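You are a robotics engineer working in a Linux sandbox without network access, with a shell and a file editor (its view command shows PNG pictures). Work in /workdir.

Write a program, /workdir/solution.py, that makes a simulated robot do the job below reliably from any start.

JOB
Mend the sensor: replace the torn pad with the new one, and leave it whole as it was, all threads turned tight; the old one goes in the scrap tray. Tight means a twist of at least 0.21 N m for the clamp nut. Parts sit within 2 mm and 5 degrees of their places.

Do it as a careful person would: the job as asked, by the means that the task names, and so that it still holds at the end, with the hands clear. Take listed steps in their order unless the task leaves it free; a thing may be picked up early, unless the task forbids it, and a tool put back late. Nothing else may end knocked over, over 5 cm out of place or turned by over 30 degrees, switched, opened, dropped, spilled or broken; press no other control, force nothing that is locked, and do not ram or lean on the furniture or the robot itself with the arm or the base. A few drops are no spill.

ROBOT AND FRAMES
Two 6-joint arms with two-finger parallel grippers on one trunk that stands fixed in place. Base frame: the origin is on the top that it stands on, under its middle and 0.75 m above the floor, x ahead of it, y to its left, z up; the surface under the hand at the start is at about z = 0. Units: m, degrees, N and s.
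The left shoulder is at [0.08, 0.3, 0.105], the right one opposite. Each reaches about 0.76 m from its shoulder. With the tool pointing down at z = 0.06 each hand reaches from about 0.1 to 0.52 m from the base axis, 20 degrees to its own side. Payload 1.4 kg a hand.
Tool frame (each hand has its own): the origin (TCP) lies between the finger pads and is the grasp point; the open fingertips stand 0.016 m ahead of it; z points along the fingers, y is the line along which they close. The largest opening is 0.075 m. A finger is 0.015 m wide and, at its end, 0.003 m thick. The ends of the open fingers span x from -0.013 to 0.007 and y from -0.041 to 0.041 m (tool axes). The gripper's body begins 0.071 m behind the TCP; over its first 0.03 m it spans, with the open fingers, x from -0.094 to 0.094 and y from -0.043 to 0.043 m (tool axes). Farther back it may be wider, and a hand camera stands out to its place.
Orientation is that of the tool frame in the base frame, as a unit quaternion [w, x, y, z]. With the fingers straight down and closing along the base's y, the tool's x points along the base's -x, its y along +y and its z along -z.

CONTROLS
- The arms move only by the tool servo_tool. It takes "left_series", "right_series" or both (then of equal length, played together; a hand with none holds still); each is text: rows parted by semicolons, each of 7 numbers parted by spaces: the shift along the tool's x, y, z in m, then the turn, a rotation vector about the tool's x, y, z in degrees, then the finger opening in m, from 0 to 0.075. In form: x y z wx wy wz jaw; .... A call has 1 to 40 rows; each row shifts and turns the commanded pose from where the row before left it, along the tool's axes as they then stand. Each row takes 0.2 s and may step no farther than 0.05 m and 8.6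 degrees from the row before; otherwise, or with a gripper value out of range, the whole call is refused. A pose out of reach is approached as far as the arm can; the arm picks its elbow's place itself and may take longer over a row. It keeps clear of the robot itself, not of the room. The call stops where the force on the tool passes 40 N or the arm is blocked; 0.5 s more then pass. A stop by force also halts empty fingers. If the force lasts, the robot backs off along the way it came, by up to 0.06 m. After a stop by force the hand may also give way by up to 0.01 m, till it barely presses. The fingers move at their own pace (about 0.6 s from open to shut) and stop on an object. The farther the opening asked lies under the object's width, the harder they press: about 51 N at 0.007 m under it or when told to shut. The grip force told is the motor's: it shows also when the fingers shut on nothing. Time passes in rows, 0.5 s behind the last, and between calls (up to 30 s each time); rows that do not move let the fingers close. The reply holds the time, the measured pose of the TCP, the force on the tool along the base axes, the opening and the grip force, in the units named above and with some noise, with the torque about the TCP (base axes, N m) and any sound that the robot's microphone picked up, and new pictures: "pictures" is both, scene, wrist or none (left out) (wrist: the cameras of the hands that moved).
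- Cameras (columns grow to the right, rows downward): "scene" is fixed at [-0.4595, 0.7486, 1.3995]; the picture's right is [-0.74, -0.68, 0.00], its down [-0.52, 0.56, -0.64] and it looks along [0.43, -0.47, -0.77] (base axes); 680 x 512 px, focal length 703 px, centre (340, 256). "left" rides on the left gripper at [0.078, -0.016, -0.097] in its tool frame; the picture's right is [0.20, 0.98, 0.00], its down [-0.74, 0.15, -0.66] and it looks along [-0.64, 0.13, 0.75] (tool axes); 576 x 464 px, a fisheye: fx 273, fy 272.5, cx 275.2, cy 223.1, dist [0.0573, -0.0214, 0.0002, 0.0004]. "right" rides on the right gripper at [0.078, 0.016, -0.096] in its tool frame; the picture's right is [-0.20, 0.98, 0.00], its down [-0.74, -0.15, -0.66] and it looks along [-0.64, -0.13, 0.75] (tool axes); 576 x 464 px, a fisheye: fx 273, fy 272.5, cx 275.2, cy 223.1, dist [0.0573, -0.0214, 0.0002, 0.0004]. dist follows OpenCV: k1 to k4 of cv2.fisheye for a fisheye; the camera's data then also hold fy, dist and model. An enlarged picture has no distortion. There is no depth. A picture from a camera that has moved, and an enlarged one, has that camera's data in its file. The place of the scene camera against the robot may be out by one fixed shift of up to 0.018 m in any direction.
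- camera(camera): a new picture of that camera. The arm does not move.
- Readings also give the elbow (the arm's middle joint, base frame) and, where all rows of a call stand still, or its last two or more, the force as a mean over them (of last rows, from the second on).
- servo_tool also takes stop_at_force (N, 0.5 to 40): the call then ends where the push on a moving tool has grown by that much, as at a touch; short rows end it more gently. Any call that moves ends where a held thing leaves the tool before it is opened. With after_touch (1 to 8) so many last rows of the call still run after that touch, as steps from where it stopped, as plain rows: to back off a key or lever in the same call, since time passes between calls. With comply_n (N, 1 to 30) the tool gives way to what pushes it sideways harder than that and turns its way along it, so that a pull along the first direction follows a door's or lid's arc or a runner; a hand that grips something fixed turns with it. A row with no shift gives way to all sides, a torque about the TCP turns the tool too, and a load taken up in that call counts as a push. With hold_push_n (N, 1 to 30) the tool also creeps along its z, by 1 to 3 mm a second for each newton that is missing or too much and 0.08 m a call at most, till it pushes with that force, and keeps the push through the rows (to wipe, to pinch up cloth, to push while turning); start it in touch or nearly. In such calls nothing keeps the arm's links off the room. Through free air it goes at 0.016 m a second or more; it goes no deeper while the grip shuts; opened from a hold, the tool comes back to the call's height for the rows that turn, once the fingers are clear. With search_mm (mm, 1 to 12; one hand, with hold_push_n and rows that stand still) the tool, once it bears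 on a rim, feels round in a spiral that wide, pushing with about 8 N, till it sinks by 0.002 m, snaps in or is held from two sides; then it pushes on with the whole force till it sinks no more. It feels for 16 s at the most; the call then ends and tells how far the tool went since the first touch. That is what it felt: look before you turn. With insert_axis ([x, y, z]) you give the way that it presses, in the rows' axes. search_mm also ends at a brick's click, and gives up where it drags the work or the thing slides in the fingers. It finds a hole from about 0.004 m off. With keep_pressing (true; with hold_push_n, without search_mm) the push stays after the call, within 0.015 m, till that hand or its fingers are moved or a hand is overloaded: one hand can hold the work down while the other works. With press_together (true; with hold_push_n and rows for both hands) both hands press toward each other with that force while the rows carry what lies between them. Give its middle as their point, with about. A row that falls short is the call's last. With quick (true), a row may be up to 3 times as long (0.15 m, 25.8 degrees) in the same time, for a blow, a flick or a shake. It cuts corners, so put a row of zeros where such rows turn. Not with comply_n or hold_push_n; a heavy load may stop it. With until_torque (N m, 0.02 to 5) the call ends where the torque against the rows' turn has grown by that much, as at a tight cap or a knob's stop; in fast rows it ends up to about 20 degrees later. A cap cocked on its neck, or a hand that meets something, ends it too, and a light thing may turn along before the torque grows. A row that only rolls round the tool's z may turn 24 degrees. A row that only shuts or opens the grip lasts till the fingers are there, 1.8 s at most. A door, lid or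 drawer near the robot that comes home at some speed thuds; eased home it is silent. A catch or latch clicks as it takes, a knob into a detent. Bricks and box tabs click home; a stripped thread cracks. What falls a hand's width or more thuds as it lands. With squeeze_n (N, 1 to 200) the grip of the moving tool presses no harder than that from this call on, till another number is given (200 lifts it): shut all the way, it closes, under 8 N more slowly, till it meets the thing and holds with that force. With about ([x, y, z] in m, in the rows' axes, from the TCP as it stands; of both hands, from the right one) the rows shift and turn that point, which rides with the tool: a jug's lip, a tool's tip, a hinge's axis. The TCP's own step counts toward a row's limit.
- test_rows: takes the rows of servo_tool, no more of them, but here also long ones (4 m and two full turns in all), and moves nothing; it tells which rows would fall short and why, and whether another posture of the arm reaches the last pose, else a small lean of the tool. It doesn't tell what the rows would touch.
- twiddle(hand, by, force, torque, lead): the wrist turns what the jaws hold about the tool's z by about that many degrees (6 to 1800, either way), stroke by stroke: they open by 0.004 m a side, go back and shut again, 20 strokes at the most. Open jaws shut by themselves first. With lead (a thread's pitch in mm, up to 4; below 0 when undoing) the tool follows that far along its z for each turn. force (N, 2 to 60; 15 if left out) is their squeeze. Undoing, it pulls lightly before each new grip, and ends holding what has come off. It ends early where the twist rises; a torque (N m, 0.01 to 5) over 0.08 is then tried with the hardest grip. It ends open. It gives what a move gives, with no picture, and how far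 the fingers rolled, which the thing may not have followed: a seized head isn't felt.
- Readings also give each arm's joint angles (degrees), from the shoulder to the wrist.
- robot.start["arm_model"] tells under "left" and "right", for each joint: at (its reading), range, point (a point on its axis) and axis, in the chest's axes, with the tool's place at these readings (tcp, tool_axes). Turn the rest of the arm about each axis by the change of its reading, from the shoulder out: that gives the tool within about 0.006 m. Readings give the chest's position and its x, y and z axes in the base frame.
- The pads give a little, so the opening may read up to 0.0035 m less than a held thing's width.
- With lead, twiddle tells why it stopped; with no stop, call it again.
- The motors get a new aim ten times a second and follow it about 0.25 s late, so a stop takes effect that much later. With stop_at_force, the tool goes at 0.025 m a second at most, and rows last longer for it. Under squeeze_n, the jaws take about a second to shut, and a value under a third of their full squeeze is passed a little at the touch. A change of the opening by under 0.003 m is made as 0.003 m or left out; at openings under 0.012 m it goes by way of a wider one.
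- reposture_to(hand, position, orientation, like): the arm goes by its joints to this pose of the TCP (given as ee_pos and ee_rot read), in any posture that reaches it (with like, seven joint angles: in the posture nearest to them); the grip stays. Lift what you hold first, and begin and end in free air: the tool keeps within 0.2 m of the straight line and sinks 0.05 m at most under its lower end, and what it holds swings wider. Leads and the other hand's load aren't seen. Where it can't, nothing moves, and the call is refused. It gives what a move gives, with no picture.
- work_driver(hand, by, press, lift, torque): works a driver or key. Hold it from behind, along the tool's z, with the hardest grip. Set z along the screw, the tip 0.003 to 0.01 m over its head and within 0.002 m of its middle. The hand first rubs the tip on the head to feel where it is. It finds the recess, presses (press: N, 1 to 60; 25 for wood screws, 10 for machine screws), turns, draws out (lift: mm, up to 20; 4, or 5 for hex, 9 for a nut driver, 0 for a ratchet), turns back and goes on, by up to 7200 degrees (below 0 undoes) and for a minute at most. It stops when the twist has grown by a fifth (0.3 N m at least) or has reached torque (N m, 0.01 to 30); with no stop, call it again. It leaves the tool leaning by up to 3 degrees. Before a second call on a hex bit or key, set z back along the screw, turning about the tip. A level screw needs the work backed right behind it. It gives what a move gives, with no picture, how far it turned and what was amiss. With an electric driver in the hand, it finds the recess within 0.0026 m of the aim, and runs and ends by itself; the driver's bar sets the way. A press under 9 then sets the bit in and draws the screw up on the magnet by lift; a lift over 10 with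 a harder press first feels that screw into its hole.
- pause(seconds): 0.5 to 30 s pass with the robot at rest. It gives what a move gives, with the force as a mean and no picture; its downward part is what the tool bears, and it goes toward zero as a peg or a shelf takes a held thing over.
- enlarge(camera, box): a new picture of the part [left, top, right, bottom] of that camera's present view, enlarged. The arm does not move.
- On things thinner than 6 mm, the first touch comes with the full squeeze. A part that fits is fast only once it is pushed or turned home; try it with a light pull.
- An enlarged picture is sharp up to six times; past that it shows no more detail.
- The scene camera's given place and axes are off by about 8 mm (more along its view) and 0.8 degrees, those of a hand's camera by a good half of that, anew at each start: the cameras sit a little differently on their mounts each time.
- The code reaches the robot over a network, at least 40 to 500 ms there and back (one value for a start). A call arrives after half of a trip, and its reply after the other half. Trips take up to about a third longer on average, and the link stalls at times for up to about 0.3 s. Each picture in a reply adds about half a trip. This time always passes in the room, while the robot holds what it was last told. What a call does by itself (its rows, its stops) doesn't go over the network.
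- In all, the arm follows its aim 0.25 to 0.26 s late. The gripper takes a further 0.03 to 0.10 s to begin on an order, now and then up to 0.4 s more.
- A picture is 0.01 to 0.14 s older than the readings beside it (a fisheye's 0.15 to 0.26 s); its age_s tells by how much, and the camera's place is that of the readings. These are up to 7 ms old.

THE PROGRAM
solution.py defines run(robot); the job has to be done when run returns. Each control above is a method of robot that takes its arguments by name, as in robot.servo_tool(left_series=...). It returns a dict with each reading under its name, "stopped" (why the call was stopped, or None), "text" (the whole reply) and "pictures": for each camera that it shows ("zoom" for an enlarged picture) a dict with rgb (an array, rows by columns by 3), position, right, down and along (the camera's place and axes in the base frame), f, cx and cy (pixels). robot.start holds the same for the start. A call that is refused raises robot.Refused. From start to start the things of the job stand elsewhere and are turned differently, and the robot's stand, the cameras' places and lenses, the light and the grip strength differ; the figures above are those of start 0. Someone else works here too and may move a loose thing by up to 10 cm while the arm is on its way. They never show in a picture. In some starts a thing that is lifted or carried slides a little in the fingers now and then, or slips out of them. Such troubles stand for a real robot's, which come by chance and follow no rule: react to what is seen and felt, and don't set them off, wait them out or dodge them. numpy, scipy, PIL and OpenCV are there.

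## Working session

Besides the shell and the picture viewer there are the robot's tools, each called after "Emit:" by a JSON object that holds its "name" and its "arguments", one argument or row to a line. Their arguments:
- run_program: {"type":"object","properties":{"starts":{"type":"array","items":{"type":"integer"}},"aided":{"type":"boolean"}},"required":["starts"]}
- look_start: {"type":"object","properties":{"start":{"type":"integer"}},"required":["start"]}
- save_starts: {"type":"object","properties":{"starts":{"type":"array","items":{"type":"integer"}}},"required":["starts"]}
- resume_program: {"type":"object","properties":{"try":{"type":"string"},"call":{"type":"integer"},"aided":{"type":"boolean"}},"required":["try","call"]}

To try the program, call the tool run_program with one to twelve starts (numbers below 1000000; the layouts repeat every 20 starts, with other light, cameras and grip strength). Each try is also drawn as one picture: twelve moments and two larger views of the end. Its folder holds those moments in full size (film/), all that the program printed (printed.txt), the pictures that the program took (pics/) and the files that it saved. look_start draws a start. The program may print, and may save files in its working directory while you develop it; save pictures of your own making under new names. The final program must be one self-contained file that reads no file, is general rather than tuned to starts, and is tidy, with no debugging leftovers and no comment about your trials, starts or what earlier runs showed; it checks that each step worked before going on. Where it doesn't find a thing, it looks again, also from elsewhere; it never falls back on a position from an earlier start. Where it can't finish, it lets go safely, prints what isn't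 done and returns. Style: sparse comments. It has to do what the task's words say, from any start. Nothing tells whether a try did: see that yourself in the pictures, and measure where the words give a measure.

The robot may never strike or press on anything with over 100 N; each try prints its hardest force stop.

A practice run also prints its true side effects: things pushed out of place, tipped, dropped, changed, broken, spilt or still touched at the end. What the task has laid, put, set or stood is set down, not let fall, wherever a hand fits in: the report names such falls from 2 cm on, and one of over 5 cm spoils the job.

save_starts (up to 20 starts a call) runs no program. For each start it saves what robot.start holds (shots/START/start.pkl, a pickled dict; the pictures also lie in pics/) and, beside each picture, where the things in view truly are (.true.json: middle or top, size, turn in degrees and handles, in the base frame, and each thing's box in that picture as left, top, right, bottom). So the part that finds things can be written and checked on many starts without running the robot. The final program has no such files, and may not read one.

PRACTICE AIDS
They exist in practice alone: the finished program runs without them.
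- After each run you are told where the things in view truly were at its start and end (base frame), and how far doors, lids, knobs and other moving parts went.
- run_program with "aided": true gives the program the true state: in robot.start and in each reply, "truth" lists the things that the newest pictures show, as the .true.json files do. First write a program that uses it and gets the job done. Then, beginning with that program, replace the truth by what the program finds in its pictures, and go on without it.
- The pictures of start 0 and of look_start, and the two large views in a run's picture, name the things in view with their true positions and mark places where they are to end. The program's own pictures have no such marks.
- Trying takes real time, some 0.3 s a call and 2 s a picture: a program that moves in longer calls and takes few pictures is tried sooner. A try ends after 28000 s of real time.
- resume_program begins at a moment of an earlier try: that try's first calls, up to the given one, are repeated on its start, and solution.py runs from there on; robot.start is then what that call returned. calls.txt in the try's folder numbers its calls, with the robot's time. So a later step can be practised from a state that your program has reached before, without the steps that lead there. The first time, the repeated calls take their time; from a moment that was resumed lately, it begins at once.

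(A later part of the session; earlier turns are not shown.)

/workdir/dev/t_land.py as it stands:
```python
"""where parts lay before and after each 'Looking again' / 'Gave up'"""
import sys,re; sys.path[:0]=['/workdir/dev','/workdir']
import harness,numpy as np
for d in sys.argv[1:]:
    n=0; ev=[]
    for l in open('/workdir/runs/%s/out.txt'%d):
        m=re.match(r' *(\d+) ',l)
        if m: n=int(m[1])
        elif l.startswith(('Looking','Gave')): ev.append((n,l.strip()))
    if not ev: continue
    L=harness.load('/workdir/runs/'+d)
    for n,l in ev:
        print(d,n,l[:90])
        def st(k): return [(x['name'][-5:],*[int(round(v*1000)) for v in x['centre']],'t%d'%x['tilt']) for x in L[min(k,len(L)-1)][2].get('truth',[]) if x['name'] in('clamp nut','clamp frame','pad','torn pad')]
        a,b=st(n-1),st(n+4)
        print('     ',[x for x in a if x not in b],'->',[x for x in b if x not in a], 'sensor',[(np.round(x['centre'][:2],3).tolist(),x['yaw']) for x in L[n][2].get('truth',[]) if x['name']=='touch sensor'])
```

```bash
cd /workdir; head -c 29000 src/60_job.py
```

```text
# ---------------------------------------------------------------- the job

LOOKOUTS = [np.array([x, y, 0.0]) for x in (0.2, 0.36) for y in (0, 0.17, -0.17, 0.34, -0.34, 0.48, -0.48)]
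GRID = np.moveaxis(np.mgrid[0:400, -440:440], 0, -1) * CELL
NUT_OPEN, NUT_LIGHT, NUT_FIRM = 0.046, 0.025, 0.018
FREE_TURNS, TIGHT = 5.7, 0.42


class Job:
    def __init__(self, robot):
        self.hands = [Hand(robot, name) for name in ('left', 'right')]
        self.frame, self.nuts, self.old, self.new = Frame(), [Nut(-1), Nut(1)], Pad(torn=True), Pad(torn=False)
        self.sensor, self.tray = Sensor(self.frame, self.nuts), Tray()
        self.things = [self.sensor, self.tray, self.frame, *self.nuts, self.old, self.new]
        self.bare, self.checked = np.zeros(GRID.shape[:2], bool), False

    def place(self, thing):
        return self.sensor.pose @ thing.seat if thing.seated else thing.pose

    def holder(self, part):
        return next((hand for hand in self.hands if hand.held is part), None)

    def lying(self, but=None):
        return [thing for thing in self.things
                if thing is not but and thing.pose is not None and not thing.seated and not self.holder(thing)]

    @staticmethod
    def nearest(hands, T):
        return sorted(hands, key=lambda hand: np.linalg.norm(T[:2, 3] - hand.base))

    def go(self, hand, goal):
        for other in self.hands:
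            if other is not hand:
                other.withdraw()
        hand.travel(goal, lambda T: self.floor(hand.held, T))

    def floor(self, part, T):
        """The least height for a travelling hand. A part is carried low, except over the sensor."""
        if part is None:
            return TRAVEL
        P = apply(inv(self.sensor.pose) @ T @ part.hold, part.shape.corners())
        return T[2, 3] - P[:, 2].min() + np.interp(BODY.distance(P[:, :2]).min(), [0.035, 0.075], [0.084, 0.042])

    # ------------------------------------------------------------ looking

    def look(self, hand, thing=None, guess=None, doubt=0):
        picture = hand.look() if thing is None else hand.look(thing.middle(guess), thing.view + doubt * MM)
        if hand.held and hand.held is not thing:
            picture.block(apply(inv(hand.mount) @ hand.held.hold, hand.held.shape.corners()), 8)
        for part in self.lying() if thing is self.sensor else ():
            if isinstance(part, Part) and self.in_the_way(part):
                picture.block(apply(inv(picture.pose) @ part.pose, part.shape.corners()), 8)
        return picture

    def see(self, hand, thing, guess, doubt):
        picture = self.look(hand, thing, guess, doubt)
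        return picture, thing.measure(picture, guess, doubt)

    def survey(self, hand, point):
        """Take a wide picture and note where the table is bare."""
        self.go(hand, hand.viewpoint(point))
        picture = self.look(hand)
        if hand.sightings:
            plan = Plan(picture, 0.0)
            ij = ((plan.xy - GRID[0, 0]) / CELL).round().astype(int)
            known = plan.seen & ((ij >= 0) & (ij < self.bare.shape)).all(-1)
            self.bare[tuple(ij[known].T)] = plan.bare()[known]
        return picture

    def search(self, thing, near, hands):
        """Look from one place after another, the nearest first."""
        for point in [near] + sorted(LOOKOUTS, key=lambda p: np.linalg.norm(p - near)):
            hand = self.nearest(hands, pose(point))[0]
            for guess in thing.candidates(self.survey(hand, point)):
                picture, T = self.see(hand, thing, guess, thing.rough)
                if T is not None and not self.is_twin(thing, picture.pose @ T):
                    return hand, picture, T
        raise Failed('the %s is nowhere to be seen' % thing.name)

    def is_twin(self, thing, T):
        return thing in self.nuts and any(nut is not thing and np.linalg.norm((self.place(nut) - T)[:2, 3]) < 0.02
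                                          for nut in self.nuts)

    def find(self, thing, near):
        hand, picture, T = self.search(thing, np.array([*near[:2], 0.0]), self.hands)
        thing.doubted = False
        if thing is self.sensor:
            return self.learn(hand, picture, T)
        thing.pose, thing.seated = picture.pose @ T, False
        if isinstance(thing, Part) and np.linalg.norm((thing.pose - self.sensor.pose @ thing.seat)[:2, 3]) < 0.012:
            self.go(hand, hand.facing((*thing.pose[:2, 3], TRAVEL)))
            self.inspect(hand, thing)

    def learn(self, hand, picture, T):
        """Take in a sighting of the sensor: a small miss is the arm's, a large one means that it was moved."""
        known = self.sensor.pose
        if known is not None and (picture.pose @ T)[:3, 0] @ known[:3, 0] < 0:
            T = T @ pose(yaw=180)
        yaw = yaw_of(picture.pose @ T)
        seen = pose((*(picture.pose[:3, 3] - apply(pose(yaw=yaw), inv(T)[:3, 3]))[:2], 0), yaw=yaw)
        limit = 0.05 if not hand.sightings else 0.02 if len(hand.sightings) < 4 else 0.01
        if known is None or np.linalg.norm(difference(seen, known) * [1, 1, 0, 0, 0, 0.12]) > limit:
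            self.sensor.pose = seen
        hand.learn(picture, T, self.sensor.pose)
        return self.sensor.pose is known

    def sight(self, hand):
        """Correct the hand's pose by the sensor."""
        for doubt in (6, 20):
            picture, T = self.see(hand, self.sensor, self.sensor.pose, doubt)
            if T is not None and self.learn(hand, picture, T):
                return
            if T is not None:
                raise Retry('the sensor has been moved')
        self.sensor.doubted = True
        raise Retry('the sensor is not where it was')

    def locate(self, hand, thing, doubts=(8, 20)):
        """Measure a thing anew where it is thought to be; tells how far off that was."""
        guess = self.place(thing)
        for doubt in doubts:
            picture, T = self.see(hand, thing, guess, doubt)
            if T is not None and not self.is_twin(thing, picture.pose @ T):
                thing.pose, thing.doubted = picture.pose @ T, False
                return np.linalg.norm((thing.pose - guess)[:2, 3])
        thing.pose, thing.seated, thing.doubted = guess, False, True
        raise Retry('the %s is not where it was' % thing.name)

    def inspect(self, hand, part, slack=1.0):
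        """Tell by sight whether a part is in its seat."""
        self.sight(hand)
        self.locate(hand, part)
        part.seated = part.sits(inv(self.sensor.pose) @ part.pose, slack)
        return part.seated

    def check_hold(self, hand):
        """Measure how the part lies in the fingers."""
        part = hand.held
        for doubt in (4, 12):
            _, T = self.see(hand, part, hand.pose @ part.hold, doubt)
            if T is not None:
                part.hold = hand.mount @ T
                return True
        return False

    # ------------------------------------------------------------ planning

    def ease(self, hand, T, part=None, opening=0.0, lift=0.02):
        """How well the hand can work at a pose, in degrees left to its joints; below zero it cannot."""
        wrist = apply(T, np.array(WRIST_HULL) * MM)
        if np.hypot(*wrist[:, :2].T).min() < 0.05 or np.linalg.norm(T[:2, 3] - hand.base) > 0.62:
            return -1.0
        ease = min(hand.margin(T) - 3, hand.margin(lifted(T, lift)) + 1, 15)
        if ease > 0 and part and not part.seated:
            hull = np.vstack([wrist] + [apply(T, on_finger(FINGER_HULL, side, opening) * MM) for side in (-1, 1)])
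            for thing, shape in [(thing, thing.shape) for thing in self.lying(part)] + [(self.sensor, PLATE), (self.sensor, BODY)]:
                P = apply(inv(thing.pose), hull)
                ease = min([ease, *np.maximum(shape.distance(P[P[:, 2] < shape.top, :2]) / MM, 0.1)])
        return ease / (1 + 20 * max(wrist[:, 0].max() - 0.44, 0)) if ease > 0 else ease

    def plan(self, part, hands, goals=()):
        """The best hand, turn and lean for taking a part to one of the goals, or None."""
        best, choice = 0.0, None
        for lean in part.leans:
            for hand in self.nearest(hands, self.place(part)):
                for turn, width in part.grips.items():
                    grasp, worth = part.grasp(turn, lean), 1 / (1 + abs(lean) / 12) / width
                    if 15 * worth > best:
                        ease = self.ease(hand, self.place(part) @ grasp, part, width * MM + 0.017)
                        if goals and ease * worth > best:
                            ease = min(ease, max(self.ease(hand, goal @ grasp) for goal in goals))
                        if ease * worth > best:
                            best, choice = ease * worth, (hand, turn, lean)
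        return choice

    def choose(self, part):
        choice = self.plan(part, self.hands)
        if choice is None:
            raise Failed('the %s is out of reach' % part.name)
        return choice

    def best_goal(self, hand, goals):
        """Of the poses for the held part, the index of the one that suits the arm best, or None."""
        tools = [goal @ inv(hand.held.hold) for goal in goals]
        eases = [self.ease(hand, T) - abs(wrap(heading(T) - hand.azimuth(T))) / 1000 for T in tools]
        return int(np.argmax(eases)) if max(eases) > -0.5 else None

    def free_spot(self, hands, part):
        """The nearest bare place to the sensor where the hands can put a part and take it again."""
        free = self.bare & (PLATE.distance(apply(inv(self.sensor.pose), np.dstack([GRID, 0 * self.bare]))[..., :2]) > 0.02)
        for thing in self.lying(part):
            free &= thing.shape.distance(apply(inv(thing.pose), np.dstack([GRID, 0 * self.bare]))[..., :2]) > 0.02
        room = cv2.distanceTransform(free.astype(np.uint8), cv2.DIST_L2, 5) * CELL - np.linalg.norm(part.shape.half)
        good = (room > 0.008) & (np.linalg.norm(GRID, axis=-1) > 0.18) & (GRID[..., 0] > 0.13) & (GRID[..., 0] < 0.37)
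        for hand in hands:
            reach = np.linalg.norm(GRID - hand.base, axis=-1)
            good &= (reach > 0.17) & (reach < (0.34 if len(hands) == 1 else 0.43))
        cost = np.linalg.norm(GRID - self.sensor.pose[:2, 3], axis=-1) - 4 * np.minimum(room, 0.03)
        return GRID[good][cost[good].argmin()] if good.any() else None

    # ------------------------------------------------------------ handling

    def take(self, part, hand, turn, lean):
        grasp, width = part.grasp(turn, lean), part.grips[turn] * MM
        hand.jaw = width + 0.017
        for height in (0.045, 0.02):
            self.go(hand, self.place(part) @ pose((0, 0, height)) @ grasp)
            before = self.place(part)
            if part.seated:
                self.inspect(hand, part, 1.5)
            else:
                self.locate(hand, part)
            if np.linalg.norm(difference(self.place(part), before) * [1, 1, 0, 0, 0, 0.07]) > 0.02:
                raise Retry('the %s lies otherwise than it did' % part.name)
        goal = self.place(part) @ grasp
        hand.move(goal, 0.004, 1)
        hand.settle(goal, 0.8 * MM)
        hand.grip(width - part.squeeze * MM)
        if not hand.gripping or hand.width > width + 0.003:
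            hand.grip(width + 0.017)
            raise Retry('the fingers did not close on the %s' % part.name)
        caught, part.hold = self.in_the_way(part), inv(hand.pose) @ self.place(part)
        hand.held, part.seated = part, False
        if caught and hand.feel(1, (part.entry + 3) * MM, 3 * MM):
            hand.wiggle(hand.aim, 1.5 * MM)
            if hand.feel(1, (part.entry + 3) * MM):
                raise Failed('the %s is stuck' % part.name)

    def fetch(self, part, hands, goals):
        """Get a part into one of the hands that reaches one of the goals, by way of the other hand if need be."""
        hand = self.holder(part)
        if hand and (hand not in hands or self.best_goal(hand, goals) is None):
            self.park(hand, self.hands)
        if not self.holder(part):
            choice = self.plan(part, hands, goals)
            if choice is None:
                self.park(self.lift(part), self.hands)
                choice = self.plan(part, hands, goals)
            if choice is None:
                raise Failed('no hand can bring the %s to its place' % part.name)
            self.take(part, *choice)
        return self.holder(part)

    def lift(self, part):
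        if not self.holder(part):
            self.take(part, *self.choose(part))
        return self.holder(part)

    def release(self, hand):
        part, hand.held = hand.held, None
        part.pose = hand.pose @ part.hold
        hand.relax()
        hand.grip(min(hand.width + 0.018, OPEN))
        hand.move(lifted(hand.aim, 0.028), 0.005)

    def hover(self, hand, point):
        """Bring the held part over a point, turned as suits the arm. Gives the pose for it there, or None."""
        goals = [pose(point, yaw=yaw) for yaw in range(0, 360, 30)]
        best = self.best_goal(hand, goals)
        if best is None:
            return None
        self.go(hand, lifted(goals[best], 0.038) @ inv(hand.held.hold))
        return goals[best]

    def set_down(self, hand, point):
        """Lower the held part by touch; tells whether it came to rest at the point's height."""
        part, goal = hand.held, self.hover(hand, point)
        if goal is None:
            return False
        self.check_hold(hand)
        hand.move(lifted(goal, 0.016) @ inv(part.hold), 0.005)
        if not hand.feel(-1, 0.035) or (hand.pose @ part.hold)[2, 3] > point[2] + 0.012:
            return False
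        self.release(hand)
        self.locate(hand, part)
        return True

    def find_room(self, hand, hands, part):
        """Look for bare table where all of the given hands reach a part."""
        near = np.mean([hand.home[:2, 3] for hand in hands], 0)
        for point in sorted(LOOKOUTS, key=lambda p: np.linalg.norm(p[:2] - near))[:6]:
            spot = self.free_spot(hands, part)
            self.survey(hand, point if spot is None else np.r_[spot, 0])
            if spot is not None and self.free_spot(hands, part) is not None:
                return
        raise Failed('there is no room for the %s' % part.name)

    def park(self, hand, hands):
        part = hand.held
        for _ in range(4):
            if self.free_spot(hands, part) is None:
                self.find_room(hand, hands, part)
            spot = self.free_spot(hands, part)
            if self.set_down(hand, (*spot, 0)):
                return
            self.bare[np.linalg.norm(GRID - spot, axis=-1) < 0.03] = False
        raise Failed('the %s could not be set down' % part.name)

    def insert(self, part, hands):
        """Bring a part into its seat and keep hold of it."""
        seats = [part.seat @ pose(yaw=turn) for turn in part.turns]
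        hand = self.fetch(part, hands, [self.sensor.pose @ seat for seat in seats])
        best = self.best_goal(hand, [self.sensor.pose @ seat for seat in seats])
        if best is None:
            raise Retry('the %s lies badly in the fingers' % part.name)

        def tool(height):
            return lifted(self.sensor.pose @ seats[best], height * MM) @ inv(part.hold)

        def observe():
            if not self.check_hold(hand):
                self.park(hand, [hand])
                raise Retry('the %s could not be made out in the fingers' % part.name)
            self.sight(hand)
            return inv(self.sensor.pose) @ hand.pose @ part.hold

        for height in (STUD_TOP + 15 - part.seat[2, 3] / MM, part.entry + 7):
            self.go(hand, tool(height))
            observe()
        for count in range(6):
            hand.close_in(tool(part.entry + 3.5))
            seen = observe()
            miss = apply(seen, part.shape.corners()) - apply(lifted(seats[best], (part.entry + 3.5) * MM), part.shape.corners())
            if abs(miss * [1, 1, 0.35]).max() < (0.45 + 0.08 * count) * MM:
                break
        lag = difference(hand.aim, hand.pose)
        for radius in (0, 1.5, 2.2, 3.0):
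            if radius:
                hand.wiggle(displaced(tool(0), lag), radius * MM)
            hand.feel(-1, (part.entry + 8) * MM, 1.5 * MM)
            if part.is_in(observe()):
                return hand
        raise Retry('the %s does not go in' % part.name)

    # ------------------------------------------------------------ threads

    def over_nut(self, hand, nut, roll, rise=0.0):
        """The hand on a nut, with the fingertips above the pad."""
        height = max(nut.seat[2, 3] / MM + nut.tip, POCKET_FLOOR + PAD_HEIGHT + 2) + TIP + rise
        return hand.facing((*(self.sensor.pose @ nut.seat)[:2, 3], height * MM), roll)

    def swing(self, hand, nut):
        """The widest range through which the hand can roll on a nut."""
        best, low = (0, 0), None
        for roll in range(-110, 111, 10):
            T = self.over_nut(hand, nut, roll)
            T[2, 3] = (THREAD_TOP + nut.tip + TIP) * MM
            if self.ease(hand, T, lift=0.0) <= 0:
                low = None
            elif low is None:
                low = roll
            elif roll - low > best[1] - best[0]:
                best = low, roll
        return best

    def hand_for(self, nut):
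        hand = max(self.nearest(self.hands, self.sensor.pose @ nut.seat), key=lambda hand: np.ptp(self.swing(hand, nut)))
        if np.ptp(self.swing(hand, nut)) < 30:
            raise Failed('a clamp nut is out of reach')
        return hand

    def reach_nut(self, nut, hand, way):
        """Put the open fingers round a nut, ready to undo it (way 1) or do it up (-1)."""
        first, last = self.swing(hand, nut)[::way]
        hand.jaw = NUT_OPEN
        for roll in (last, (first + last) / 2, first):
            self.go(hand, self.over_nut(hand, nut, roll, 24))
            self.sight(hand)
        hand.move(self.over_nut(hand, nut, first), 0.004)

    def stroke(self, hand, nut, end):
        """Roll the hand round a nut; if it grips, it follows the thread."""
        start = hand.aim
        roll = wrap(heading(start) - hand.azimuth(start))
        turns = (end - roll) / 360 * hand.gripping
        n, xy = int(abs(end - roll) / 12) + 1, self.place(nut)[:2, 3]
        done = np.minimum(np.arange(1, n + 2) / n, 1)
        if hand.gripping:
            rise = turns * THREAD_PITCH * MM * done
        else:
            rise = (self.over_nut(hand, nut, end, 3.5)[2, 3] - start[2, 3]) * np.minimum(6 * done, 1)
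        nut.engaged = np.clip(nut.engaged - turns, 0.0, THREAD_TURNS)
        hand.follow([hand.facing((*xy, start[2, 3] + dz), roll + (end - roll) * k) for k, dz in zip(done, rise)], quick=True)

    def regrip(self, hand, nut, roll, jaw):
        if hand.gripping:
            hand.grip(NUT_OPEN)
            self.stroke(hand, nut, roll)
        self.sight(hand)
        hand.settle(self.over_nut(hand, nut, roll), 1.2 * MM, 2)
        hand.grip(jaw)
        if not 0.0255 < hand.width < 0.03:
            hand.grip(NUT_OPEN)
            nut.pose, nut.doubted = self.place(nut), True
            raise Retry('the fingers did not close on a clamp nut')

    def comes_off(self, hand, nut):
        """Pull lightly on a nut. If it is free, it stays in the hand."""
        aim, nut.hold = hand.aim, inv(hand.pose) @ self.place(nut)
        if hand.feel(1, 0.007):
            hand.follow([aim, aim])
            return False
        hand.held, nut.seated, nut.engaged = nut, False, 0.0
        return True

    def undo(self, nut, hand):
        first, last = self.swing(hand, nut)
        self.reach_nut(nut, hand, 1)
        nut.tight = False
        for count in range(int(12 * 360 / (last - first))):
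            self.regrip(hand, nut, first, NUT_LIGHT if count else NUT_FIRM)
            self.stroke(hand, nut, last)
            if nut.engaged < 0.2 and self.comes_off(hand, nut):
                return
        raise Failed('a clamp nut does not come off')

    def start_thread(self, nut, hand):
        """Set a nut on its stud, turn it back and then forward, and try whether it has caught."""
        nut.engaged = 0.0
        self.insert(nut, [hand])
        hand.held, nut.seated = None, True
        for roll in self.swing(hand, nut)[::-1]:
            self.stroke(hand, nut, roll)
        if self.comes_off(hand, nut):
            raise Retry('a clamp nut did not catch its thread')

    def do_up(self, nut, hand):
        """Run a nut down with a light grip, then tighten it in small steps with a firm one."""
        last, first = self.swing(hand, nut)
        while nut.engaged < FREE_TURNS - 0.05:
            self.regrip(hand, nut, first, NUT_LIGHT)
            self.stroke(hand, nut, max(last, first - (FREE_TURNS - nut.engaged) * 360))
            if hand.torque[2] > np.median(hand.roll_drag) + 0.2 and len(hand.roll_drag) > 3:
                break
            hand.roll_drag.append(hand.torque[2])
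        for _ in range(int(720 / (first - last)) + 1):
            self.regrip(hand, nut, first, NUT_FIRM)
            roll, twisting = first, 0.0
            while roll > last and twisting < TIGHT:
                roll -= 4 if twisting > 0.1 else 10
                self.stroke(hand, nut, roll)
                twisting = hand.torque[2] - np.median(hand.roll_drag)
            if twisting >= TIGHT:
                return
        raise Failed('a clamp nut does not get tight')

    # ------------------------------------------------------------ steps

    def wake(self, hand):
        """Tell how the hand's camera sits, and how the arm's readings err."""
        for point in sorted(LOOKOUTS, key=lambda p: np.linalg.norm(p[:2] - hand.base))[:5]:
            if hand.find_fingers():
                break
            self.go(hand, hand.viewpoint(point))
        else:
            raise Failed('the %s camera does not show the fingers' % hand.name)
        between = np.r_[np.mean([hand.base for hand in self.hands], 0) + [0.2, 0], 0]
        self.learn(*self.search(self.sensor, between if self.sensor.pose is None else self.sensor.pose[:3, 3], [hand]))
        for roll in (-55, 55):
            self.go(hand, hand.viewpoint(self.sensor.middle(self.sensor.pose), 0.135) @ pose(yaw=roll))
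            self.sight(hand)

    def prepare(self):
        for hand in self.hands:
            hand.withdraw()
        for hand in self.hands:
            if len(hand.sightings) < 3:
                self.wake(hand)
        for thing, hand in ((self.tray, self.hands[1]), (self.new, self.hands[0])):
            if thing.pose is None:
                self.find(thing, hand.base + [0.27, 0])

    def in_the_way(self, part):
        if part.seated or self.holder(part):
            return True
        return PLATE.distance(apply(inv(self.sensor.pose) @ part.pose, part.shape.corners())[:, :2]).min() < 0.003

    def remove(self, part):
        if not self.holder(part):
            screwed = part.seated and part in self.nuts
            hand = self.hand_for(part) if screwed else self.choose(part)[0]
            self.find_room(hand, [hand], part)
            if screwed:
                self.undo(part, hand)
        hand = self.lift(part)
        self.park(hand, [hand])

    def scrapped(self):
        return not (self.old.seated or self.holder(self.old)) and \
            self.tray.shape.distance(apply(inv(self.tray.pose), self.old.pose[:3, 3])[:2]) < -0.022

    def scrap(self):
        goals = [self.tray.pose @ pose((0, 0, TRAY_FLOOR * MM), yaw=yaw) for yaw in range(0, 360, 45)]
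        hand = self.fetch(self.old, self.hands, goals)
        self.hover(hand, (*self.tray.pose[:2, 3], TRAY_FLOOR * MM))
        if self.locate(hand, self.tray) > 0.025:
            raise Retry('the tray has been moved')
        if not self.set_down(hand, (*self.tray.pose[:2, 3], TRAY_FLOOR * MM)):
            raise Retry('the torn pad did not get down to the floor of the tray')
        self.check_tray()

    def check_tray(self):
        hand = self.nearest(self.hands, self.tray.pose)[0]
        self.go(hand, hand.viewpoint(self.tray.pose[:3, 3] * [1, 1, 0], TRAVEL))
        self.locate(hand, self.tray)
        self.locate(hand, self.old)

    def fit(self, part):
        hand = self.insert(part, self.hands)
        self.release(hand)
        part.seated = part.doubted = True
        if not self.inspect(hand, part):
            raise Retry('the %s is not in its seat' % part.name)

    def fasten(self, nut):
        hand = self.hand_for(nut)
        if nut.seated:
            self.reach_nut(nut, hand, -1)
        else:
            self.start_thread(nut, hand)
        self.do_up(nut, hand)
        hand.nudge([0, 0, 0, 0, 0, difference(hand.pose, hand.aim)[5]])
        hand.grip(NUT_OPEN)
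        hand.move(lifted(hand.aim, 0.024), 0.005)
        nut.engaged = THREAD_TURNS
        if not self.inspect(hand, nut):
            raise Failed('a clamp nut jammed before it was down')
        nut.tight = True

    def check(self):
        """Look the finished work over."""
        self.check_tray()
        hand = self.nearest(self.hands, self.sensor.pose)[0]
        self.go(hand, hand.viewpoint(self.sensor.middle(self.sensor.pose), 0.125))
        self.inspect(hand, self.new, 1.5)
        self.checked = True

    def pending(self):
        """The steps that are left, in their order."""
        if self.new.pose is None:
            return [('find the parts and mend the sensor', self.prepare)]
        above = [] if self.new.seated and self.frame.seated else self.nuts if self.new.seated else [*self.nuts, self.frame]
        steps = [('take off the ' + part.name, self.remove, part) for part in above if self.in_the_way(part)]
        steps += [('put the torn pad in the tray', self.scrap)] * (not self.scrapped())
        steps += [('fit the ' + part.name, self.fit, part) for part in (self.new, self.frame) if not part.seated or part in above]
        steps += [('tighten the ' + nut.name, self.fasten, nut) for nut in self.nuts if not nut.tight or above]
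        self.checked &= not steps
        return steps + [('check the work', self.check)] * (not self.checked)

    def recover(self):
        """Free the fingers of a nut that is on its stud, and find what has gone astray."""
        for hand in self.hands:
            if hand.gripping and not hand.held:
                hand.grip(min(hand.width + 0.018, OPEN))
        for thing in self.things:
            if thing.doubted:
                self.find(thing, thing.pose[:2, 3])

    def leave(self):
        """Lay down what is still held and take the hands away."""
        for hand in self.hands:
            for action in (lambda: hand.held and self.park(hand, [hand]),
                           lambda: hand.held and hand.feel(-1, 0.2, 4 * MM) and self.release(hand),
                           lambda: hand.held or hand.grip(min(max(hand.jaw, hand.width + 0.018 * hand.gripping), OPEN)),
                           hand.withdraw):
                try:
                    action()
                except (Failed, Retry) as trouble:
                    print('While leaving:', trouble)

    def mend(self):
        tries = Counter()
        try:
            while self.pending():
                try:
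                    self.recover()
                    for words, step, *things in self.pending()[:1]:
                        tries[words] += 1
                        if tries[words] > 10:
                            raise Failed('a step went wrong again and again')
                        step(*things)
                except Retry as trouble:
                    print('Looking again:', trouble)
                    tries[None] += 1
                    if tries[None] > 40:
                        raise Failed('too much went wrong')
            print('The sensor is mended.')
        except Failed as trouble:
            print('Gave up: %s. Not done: %s.' % (trouble, ', '.join(step[0] for step in self.pending())))
        self.leave()


def run(robot):
    Job(robot).mend()
```

```bash
cd /workdir; tail -c +29001 src/60_job.py; cat dev/full.py dev/harness.py dev/build.sh dev/stub.sh
```

```text
"""Dev only: runs sol.Job with tracing."""
import sol, functools, time, cv2, numpy as np
from dbg import *
R=[None]; D=[0]; LAST=[]; N=[0]
def name(a):
    if isinstance(a,(sol.Thing,sol.Hand)): return a.name+(('+' if a.seat[0,3]>0 else '-') if isinstance(a,sol.Nut) else '')
    if isinstance(a,np.ndarray) and a.shape==(4,4): return '[%.1f %.1f %.1f y%.1f t%.1f]'%(*a[:3,3]*1000,yaw_of(a),tilt_of(a))
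    if isinstance(a,np.ndarray): return str(a.round(3))
    if isinstance(a,(list,tuple)): return '('+','.join(name(x) for x in a[:3])+')' if len(a)<4 else '(..)'
    if isinstance(a,(float,np.floating)): return '%.4g'%a
    if isinstance(a,sol.Picture): return 'pic'
    return str(a)
def log(*a): print('%4d %6.1f'%(R[0].n,R[0].clock),' '*D[0]+' '.join(str(x) for x in a))
def st(h): return 'at %s lag %s w %.1f F %s M %s'%(name(h.pose@DOWN),sx(difference(h.aim,h.pose)).round(1),h.width*1000,h.force,h.torque)
def trace(cls,n,before=True,after=None):
    f=getattr(cls,n)
    @functools.wraps(f)
    def g(self,*a,**k):
        if before: log(n,*[name(x) for x in a])
        D[0]+=1
        try: r=f(self,*a,**k)
        finally: D[0]-=1
        if after: log(n,*([] if before else [name(x) for x in a]),'->',name(r) if r is not None else '',after(self,a,r))
        return r
    setattr(cls,n,g)
for n in 'find take park set_down insert undo do_up start_thread wake remove scrap fit fasten leave release find_room check'.split():
    if hasattr(sol.Job,n): trace(sol.Job,n)
for n in 'plan inspect comes_off hand_for'.split(): trace(sol.Job,n,False,lambda s,a,r:'')
trace(sol.Job,'stroke',False,lambda s,a,r:'eng %.2f '%a[1].engaged+st(a[0]))
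for n in 'feel settle wiggle close_in'.split(): trace(sol.Hand,n,False,lambda s,a,r:st(s))
trace(sol.Hand,'find_fingers',False,lambda s,a,r:show(inv(s.given_mount)@s.mount))
_grip=sol.Hand.grip
def grip(s,jaw):
    _grip(s,jaw)
    if s.gripping: log('grip %.1f'%(jaw*1000),st(s))
sol.Hand.grip=grip
_init=sol.Match.__init__
def init(s,*a,**k): _init(s,*a,**k); LAST.append(s)
sol.Match.__init__=init
_see=sol.Job.see
def see(s,hand,thing,guess,doubt):
    LAST.clear(); t=time.process_time(); pic,T=_see(s,hand,thing,guess,doubt)
    m=max(LAST,key=lambda m:m.count) if LAST else None
    mid=pose((0,0,thing.shape.top))
    log('see',hand.name[0],name(thing),doubt,'q %.2f n %d'%(m.quality,m.count) if m else '','NONE' if T is None else 'innov %s'%show(inv(guess@mid)@pic.pose@T@mid).round(1),'' if T is None else name(pic.pose@T),'cpu %.1f'%(time.process_time()-t))
    im=draw(m) if m else pic.rgb.astype(np.uint8).copy()
    if not m and T is not None:
        for u in pic.project(apply(T,thing.shape.corners()[:len(thing.shape.corners())//2])): cv2.circle(im,tuple(u.round().astype(int).tolist()),2,(0,255,0),-1)
    cv2.imwrite('s%04d.jpg'%R[0].n,im[...,::-1],[cv2.IMWRITE_JPEG_QUALITY,85])
    return pic,T
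sol.Job.see=see
def run(robot):
    R[0]=robot; sol.run(robot); log('END')
"""Dev only: wraps the robot, logs every call and reply, sends prints to a file; can replay an earlier log."""
import pickle, sys, time, traceback, cv2, numpy as np, contextlib
def pack(r):
    o=dict(r); o['pictures']={}
    for k,p in (r.get('pictures') or {}).items():
        q=dict(p); q['rgb']=cv2.imencode('.png',np.ascontiguousarray(p['rgb']),[cv2.IMWRITE_PNG_COMPRESSION,1])[1]; o['pictures'][k]=q
    return o
def load(d):
    out=[]
    with open(d+'/log.pkl','rb') as f:
        while True:
            try: n,kw,r=pickle.load(f)
            except EOFError: break
            for p in r.get('pictures',{}).values(): p['rgb']=cv2.imdecode(p['rgb'],1)
            out.append((n,kw,r))
    return out
class Ended(BaseException): pass
class Proxy:
    def __init__(s,robot,script=()):
        s._r=robot; s._script=script; s.start=script[0][2] if script else robot.start
        s.Refused=robot.Refused if robot else ValueError; s._f=open('log.pkl','wb') if robot else None; s.n=0; s.clock=0
        s._log('start',{},s.start)
    def _log(s,n,kw,r):
        if s._f: pickle.dump((n,kw,pack(r)),s._f); s._f.flush()
    def __getattr__(s,n):
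        def g(**kw):
            if s.n+1<len(s._script):
                name,_,r=s._script[s.n+1]
                assert name==n,'replay differs at call %d: %s for %s'%(s.n+1,n,name)
                if s.n+2==len(s._script): print('--- live from here')
            elif s._r is None: raise Ended
            else: r=getattr(s._r,n)(**kw)
            s.n+=1; s.clock=r.get('clock',s.clock); s._log(n,kw,r); return r
        return g
def go(robot,fn,replay=None,upto=None):
    with open('out.txt','w',buffering=1) as f, contextlib.redirect_stdout(f):
        t=time.time()
        try: fn(Proxy(robot,load('/workdir/runs/'+replay)[:upto+1] if replay else ()))
        except Exception: traceback.print_exc(file=f); print('CRASH',file=sys.stderr)
        print('real %.0f s'%(time.time()-t))
#!/bin/bash
cat /workdir/src/[0-9]*.py > /workdir/sol.py
#!/bin/bash
# stub.sh MODULE [RUN CALL]
A=""; [ -n "$2" ] && A=",'$2',$3"
cat > /workdir/solution.py <<F
import sys
sys.path[:0]=['/workdir/dev','/workdir']
import harness, $1
def run(robot): harness.go(robot,$1.run$A)
F
```

```bash
cd /workdir; cat dev/dbg.py dev/t_re.py dev/t_odd.py dev/t_odd2.py dev/ed.py; ls runs; df -h /workdir | tail -1
```

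```text
import numpy as np, cv2
from sol import *
np.set_printoptions(precision=2,suppress=True,linewidth=170)
def show(T): x=untwist(T); return np.r_[x[:3]*1000,np.degrees(x[3:])].round(2)
def sx(x): return np.r_[x[:3]*1000,np.degrees(x[3:])].round(2)
def truth(r,name): return [t for t in r['truth'] if t['name']==name]
def draw(*ms,k=1,blocked=True):
    pic=ms[0].picture
    im=pic.rgb.astype(np.uint8).copy()
    if blocked: cv2.drawContours(im,cv2.findContours(pic.blocked.copy(),cv2.RETR_LIST,cv2.CHAIN_APPROX_NONE)[0],-1,(90,90,0),1)
    im=cv2.resize(im,None,fx=k,fy=k,interpolation=cv2.INTER_CUBIC)
    for m in ms:
        for g,u in zip(m.good,pic.project(apply(m.T,m.rows[:,:3]))):
            cv2.circle(im,tuple(((u+.5)*k-.5).round().astype(int).tolist()),1,(0,255,0) if g else (255,0,0),-1)
    cv2.putText(im,' '.join('%.2f'%m.quality for m in ms),(5,im.shape[0]-8),0,.6,(255,255,0),1)
    return im
def sheet(ims,path='/workdir/dev/z.png',cols=3,cell=None):
    if cell: ims=[cv2.resize(i,(cell,int(i.shape[0]*cell/i.shape[1])),interpolation=cv2.INTER_AREA) for i in ims]
    h=max(i.shape[0] for i in ims); w=max(i.shape[1] for i in ims); S=np.zeros((h*((len(ims)+cols-1)//cols),w*min(cols,len(ims)),3),np.uint8)
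    for k,i in enumerate(ims): S[k//cols*h:k//cols*h+i.shape[0],k%cols*w:k%cols*w+i.shape[1]]=i
    cv2.imwrite(path,S[...,::-1])
class Fake:
    def __init__(s,start): s.start=start
def brief(r): return ' | '.join(l for l in r['text'].split('\n') if not l.startswith(('chest','left_e','right_e','left_j','right_j','left joints','right joints')))
"""re-measure logged zoom pictures: t_re.py RUN n..."""
import sys,time; sys.path[:0]=['/workdir/dev','/workdir']
from dbg import *; import harness, sol, re
def load(d):
    L=harness.load('/workdir/runs/'+d); out=open('/workdir/runs/'+d+'/out.txt').read(); rows={}
    for m in re.finditer(r'^ *(\d+) .*?see (\w) (.*?) (\d+) .*?(?:\[([-\d.]+) ([-\d.]+) ([-\d.]+) y([-\d.]+) t[\d.]+\]|NONE)',out,re.M): rows[int(m[1])]=(m[2],m[3],m.groups()[4:])
    return L,rows
def picture(L,n,h):
    H=Hand(Fake(L[0][2]),{'l':'left','r':'right'}[h]); k=n
    while 'left_width' not in L[k][2]: k-=1
    H.note(L[k][2]); return H,H.prepare(list(L[n][2]['pictures'].values())[0])
def tr(L,n,name):
    return [pose([*t['centre'][:2],t['centre'][2]-t['size'][2]/2],yaw=t['yaw']) for t in L[n][2]['truth'] if t['name']==name]
if __name__=='__main__':
  ims=[]
  for d,ns in(('013_start1',(227,230,248,261)),('013_start10',(432,442,448,477,479))):
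    L,rows=load(d)
    for n in ns:
        H,pic=picture(L,n,rows[n][0]); G=inv(pic.pose)@tr(L,n,'clamp frame')[0]
        fr=Frame(); nuts=[Nut(-1),Nut(1)]
        for u in nuts: u.seated=False
        S=Sensor(fr,nuts); T=fr.measure(pic,pic.pose@G,20); m=Match(pic,fr.model(),T,spread(4,4,2,2),(6,3,2)); ims.append(draw(m))
        if n in(227,230,477,479):
            Ts=S.measure(pic,pic.pose@T@pose((0,0,-.0475)),6); print(n,'rel',show(inv(Ts@fr.seat)@m.T),m.quality)
        else: print(n,m.quality)
  sheet(ims,cols=3,cell=620)

def mounted(L,n,h):
    """like picture, with the camera's mount found from the fingers"""
    name={'l':'left','r':'right'}[h]; key=(id(L),h)
    if key not in MOUNTS:
        k=next(i for i,(c,kw,r) in enumerate(L) if c=='enlarge' and kw['camera']==name)
        H,pic=picture(L,k,h); H.look=lambda *a:pic; assert H.find_fingers(); MOUNTS[key]=H.mount
    H=Hand(Fake(L[0][2]),name); k=n; H.mount=MOUNTS[key]
    while 'left_width' not in L[k][2]: k-=1
    H.note(L[k][2]); return H,H.prepare(list(L[n][2]['pictures'].values())[0])
MOUNTS={}
"""pictures in which a nut lies other than upright"""
from t_re import *
import glob,pickle,os
out=[]
for d in sorted(glob.glob('/workdir/runs/01[3-9]*/log.pkl')+glob.glob('/workdir/runs/0[2-9]*/log.pkl')):
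    d=d.split('/')[-2]
    odd=False
    with open('/workdir/runs/'+d+'/log.pkl','rb') as f:
        try:
            while not odd:
                r=pickle.load(f)[2]; odd=any(x['name']=='clamp nut' and x['tilt']>15 for x in r.get('truth',[]))
        except EOFError: pass
    if not odd: continue
    L=harness.load('/workdir/runs/'+d)
    for n,(c,kw,r) in enumerate(L):
        for x in r.get('truth',[]):
            if x['name']=='clamp nut' and x['tilt']>15 and c in('camera','enlarge'):
                try: H,pic=mounted(L,n,kw['camera'][0])
                except Exception as e: continue
                P=apply(inv(pic.pose),x['centre'])
                if pic.sees(P[None])[0]: out.append((d,n,c,x,list(r['pictures'].values())[0],pic.pose,pic.blocked,pic.project(P),pic.f[0]/np.linalg.norm(P)))
pickle.dump(out,open('/workdir/dev/odd.pkl','wb'))
ims=[]
for d,n,c,x,data,T,b,uv,k in sorted(out,key=lambda o:-o[-1])[:18]:
    print(d,n,c,x['centre'],x['tilt'],int(k))
    im=cv2.getRectSubPix(data['rgb'],(int(k*.09),)*2,tuple(map(float,uv))); im=cv2.resize(im,(260,260),interpolation=cv2.INTER_CUBIC); cv2.putText(im,'%s %d'%(d,n),(3,14),0,.45,(255,255,0)); ims.append(im)
print(len(out)); sheet(ims,cols=6)
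"""hypothesis search on logged wide pictures"""
from t_re import *
import pickle
from sol import *
O=pickle.load(open('/workdir/dev/odd.pkl','rb'))
for d,n,c,x,data,T,b,uv,k in O:
    if c=='camera': print(d,n,x['centre'],x['tilt'],uv.round(),int(k))
class F:
    def __init__(s,p): s.p='/workdir/src/'+p; s.s=open(s.p).read()
    def rep(s,a,b):
        assert s.s.count(a)==1,(s.s.count(a),a)
        s.s=s.s.replace(a,b)
    def cut(s,a,b,new):
        i=s.s.index(a); j=s.s.index(b,i+1); s.s=s.s[:i]+new+s.s[j:]
    def __enter__(s): return s
    def __exit__(s,e,*a):
        if e is None: open(s.p,'w').write(s.s)
002_start1
003_start1
004_start1
004_start19
005_start16
006_start4
007_start1
008_start1
009_start1
010_start1
011_start1
012_start1
013_start1
013_start10
014_start1
014_start10
014_start4
014_start8
015_start4
016_start4
017_start11
017_start12
017_start21
017_start24
017_start28
017_start6
018_start0
018_start13
018_start14
018_start15
018_start16
018_start17
018_start19
018_start2
018_start3
018_start5
018_start7
018_start9
/dev/vda        252G  6.0G   76G   8% /
```

```bash
cd /workdir; python dev/t_odd.py; python dev/t_odd2.py; python dev/t_land.py 013_start1 013_start10 014_start1 014_start10 014_start4 014_start8 017_start{11,12,21,24,28,6} 018_start{0,13,14,15,16,17,19,2,3,5,7,9} 2>&1 | cut -c1-220 | head -60
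```

```text
014_start1 752 enlarge [0.259, 0.098, 0.066] 39 4615
014_start1 758 enlarge [0.259, 0.098, 0.066] 39 4516
014_start4 558 enlarge [0.212, 0.13, 0.069] 90 4477
014_start1 754 enlarge [0.259, 0.098, 0.066] 39 4277
014_start1 759 enlarge [0.259, 0.098, 0.066] 39 3887
014_start4 551 enlarge [0.212, 0.13, 0.069] 90 3605
014_start4 556 enlarge [0.212, 0.13, 0.069] 90 3585
014_start8 595 enlarge [0.308, -0.002, 0.069] 90 3581
014_start10 491 enlarge [0.33, -0.016, 0.066] 39 3576
014_start4 479 enlarge [0.218, 0.11, 0.087] 46 3513
014_start8 580 enlarge [0.303, -0.003, 0.069] 90 3510
014_start10 489 enlarge [0.33, -0.015, 0.066] 39 3508
014_start4 467 enlarge [0.208, 0.127, 0.067] 47 3488
014_start4 484 enlarge [0.32, 0.107, 0.05] 45 3470
014_start4 542 enlarge [0.203, 0.133, 0.069] 90 3440
014_start4 465 enlarge [0.208, 0.127, 0.067] 47 3420
014_start4 540 enlarge [0.203, 0.133, 0.069] 90 3402
014_start1 773 enlarge [0.259, 0.098, 0.066] 39 3197
97
014_start1 751 [0.259, 0.098, 0.066] 39 [274. 160.] 1203
014_start1 757 [0.259, 0.098, 0.066] 39 [243. 245.] 963
014_start1 764 [0.259, 0.098, 0.066] 39 [277. 269.] 952
014_start1 770 [0.259, 0.098, 0.066] 39 [147.  75.] 1190
014_start1 777 [0.259, 0.098, 0.066] 39 [428. 186.] 995
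014_start1 784 [0.259, 0.098, 0.066] 39 [15. 98.] 876
014_start1 800 [0.259, 0.098, 0.066] 39 [545. 144.] 778
014_start4 548 [0.212, 0.13, 0.069] 90 [269. 157.] 1274
014_start4 554 [0.212, 0.13, 0.069] 90 [239. 205.] 1161
014_start4 560 [0.212, 0.13, 0.069] 90 [400.  38.] 1321
014_start4 578 [0.212, 0.13, 0.069] 90 [32. 56.] 1031
014_start4 589 [0.212, 0.13, 0.069] 90 [450. 292.] 634
014_start8 619 [0.45, 0.044, 0.014] 90 [341. 208.] 845
014_start8 625 [0.45, 0.044, 0.014] 90 [446. 225.] 702
014_start8 632 [0.45, 0.044, 0.014] 90 [416. 232.] 715
014_start8 638 [0.45, 0.044, 0.014] 90 [306. 320.] 565
014_start8 651 [0.45, 0.044, 0.014] 90 [283. 296.] 609
014_start8 656 [0.45, 0.044, 0.014] 90 [567. 137.] 588
014_start8 662 [0.45, 0.044, 0.014] 90 [571. 169.] 529
014_start8 669 [0.45, 0.044, 0.014] 90 [ 20. 136.] 672
014_start8 675 [0.45, 0.044, 0.014] 90 [ 12. 178.] 584
018_start3 613 [0.151, 0.034, 0.008] 180 [250. 154.] 975
018_start3 619 [0.151, 0.034, 0.008] 180 [330. 119.] 1000
018_start3 626 [0.151, 0.034, 0.008] 180 [138. 155.] 878
018_start3 630 [0.151, 0.034, 0.008] 180 [438.  16.] 946
018_start3 644 [0.151, 0.034, 0.008] 180 [436. 176.] 758
013_start1 586 Gave up: the step went wrong again and again. Not done: fit the new pad, fit the frame, ti
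      [] -> [] sensor [([0.266, 0.044], -73.0)]
013_start10 576 Gave up: the sensor is nowhere to be seen. Not done: fit the frame, tighten the first nut,
      [] -> [] sensor [([0.279, 0.006], -32.0)]
014_start1 462 Looking again: the clamp nut does not go in
      [('p nut', 277, -6, 72, 't1')] -> [('p nut', 279, 1, 78, 't1')] sensor [([0.266, 0.044], -73.0)]
014_start1 562 Looking again: the left arm was stopped: stopped in row 17 (left hand): the held thing lef
      [('p nut', 280, 0, 63, 't0')] -> [('p nut', 280, -1, 63, 't0')] sensor [([0.266, 0.044], -73.0)]
014_start1 579 Looking again: the left arm was stopped: stopped in row 11 (left hand): the held thing lef
      [] -> [] sensor [([0.266, 0.043], -73.0)]
014_start1 663 Looking again: the clamp nut does not go in
      [('p nut', 249, 90, 72, 't2')] -> [('p nut', 251, 89, 86, 't1')] sensor [([0.266, 0.043], -73.0)]
014_start1 701 Looking again: the clamp nut does not go in
      [('p nut', 251, 90, 72, 't1')] -> [('p nut', 252, 90, 87, 't1')] sensor [([0.266, 0.043], -73.0)]
014_start1 746 Looking again: the fingers did not close on a clamp nut
      [] -> [] sensor [([0.266, 0.043], -73.0)]
014_start1 822 Gave up: the clamp nut is nowhere to be seen. Not done: tighten the clamp nut, check the w
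      [] -> [] sensor [([0.266, 0.043], -73.0)]
014_start10 253 Looking again: the clamp frame slipped out of the fingers
      [('frame', 280, 7, 69, 't0'), ('p nut', 208, -98, 8, 't0')] -> [('frame', 229, -140, 14, 't171'), ('p nut', 205, -98, 8, 't0')] sensor [([0.279, 0.006], -32.0)]
014_start10 458 Looking again: the clamp nut does not go in
      [('p nut', 326, -16, 72, 't1')] -> [('p nut', 318, -18, 82, 't1')] sensor [([0.279, 0.006], -32.0)]
014_start10 493 Looking again: the fingers did not close on a clamp nut
      [('p nut', 330, -16, 66, 't39')] -> [('p nut', 407, -24, 8, 't0')] sensor [([0.279, 0.006], -32.0)]
014_start10 617 Looking again: the right hand met something
      [] -> [] sensor [([0.28, 0.006], -32.0)]
014_start10 694 Looking again: the clamp nut does not go in
      [('p nut', 238, 35, 72, 't6')] -> [('p nut', 242, 32, 80, 't3')] sensor [([0.28, 0.006], -32.0)]
014_start10 731 Looking again: the clamp nut does not go in
      [('p nut', 237, 35, 72, 't2')] -> [('p nut', 240, 34, 87, 't1')] sensor [([0.28, 0.006], -32.0)]
014_start10 771 Looking again: the clamp nut does not go in
      [('p nut', 234, 29, 72, 't1')] -> [('p nut', 237, 30, 81, 't0')] sensor [([0.28, 0.006], -32.0)]
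014_start4 475 Looking again: a clamp nut did not catch its thread
      [('p nut', 194, 112, 74, 't45')] -> [('p nut', 218, 110, 87, 't46')] sensor [([0.215, 0.163], -99.0)]
014_start4 499 Looking again: the clamp nut could not be made out in the fingers
      [] -> [] sensor [([0.215, 0.163], -99.0)]
014_start4 543 Looking again: the fingers did not close on a clamp nut
      [('p nut', 203, 133, 69, 't90')] -> [('p nut', 212, 130, 69, 't90')] sensor [([0.215, 0.163], -99.0)]
014_start4 619 Gave up: the clamp nut is nowhere to be seen. Not done: tighten the clamp nut, tighten the
      [] -> [] sensor [([0.215, 0.163], -99.0)]
014_start8 590 Looking again: the right arm was stopped: stopped in row 7 (right hand): the force on the 
      [('p nut', 303, -3, 69, 't91')] -> [('p nut', 308, -2, 69, 't90')] sensor [([0.304, -0.062], -71.0)]
014_start8 607 Looking again: the fingers did not close on a clamp nut
      [('p nut', 372, 74, 16, 't94')] -> [('p nut', 450, 44, 14, 't90')] sensor [([0.304, -0.062], -71.0)]
014_start8 698 Gave up: the clamp nut is nowhere to be seen. Not done: tighten the clamp nut, check the w
      [] -> [] sensor [([0.304, -0.062], -71.0)]
017_start11 366 Looking again: the clamp frame slipped out of the fingers
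      [('frame', 146, 498, 4, 't0')] -> [('frame', 147, 502, 4, 't0')] sensor [([0.357, 0.054], -82.0)]
017_start11 456 Looking again: the clamp nut does not go in
      [('p nut', 358, 23, 68, 't1')] -> [('p nut', 362, 11, 86, 't0')] sensor [([0.357, 0.054], -82.0)]
017_start11 483 Looking again: the left arm was stopped: stopped in row 12 (left hand): the held thing lef
      [] -> [] sensor [([0.357, 0.054], -82.0)]
017_start12 485 Looking again: the right arm was stopped: stopped in row 2 (right hand): it sank and bears
      [('pad', 163, -38, 52, 't0'), ('frame', 162, -37, 68, 't0')] -> [('pad', 164, -37, 52, 't0'), ('frame', 160, -35, 80, 't2')] sensor [([0.164, -0.037], -60.0)]
017_start12 515 Looking again: the clamp frame does not go in
      [('pad', 164, -37, 52, 't0'), ('frame', 163, -38, 53, 't4')] -> [('pad', 163, -37, 52, 't0'), ('frame', 156, -39, 74, 't3')] sensor [([0.164, -0.037], -60.0)]
017_start12 538 Looking again: the right arm was stopped: stopped in row 2 (right hand): it sank and bears
      [('pad', 163, -37, 52, 't0'), ('frame', 163, -38, 65, 't0')] -> [('pad', 164, -37, 52, 't0'), ('frame', 161, -36, 79, 't1')] sensor [([0.164, -0.037], -60.0)]
017_start12 616 Looking again: the right hand met something
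      [('p nut', 187, -77, 69, 't0')] -> [('p nut', 186, -77, 69, 't0')] sensor [([0.163, -0.037], -60.0)]
```

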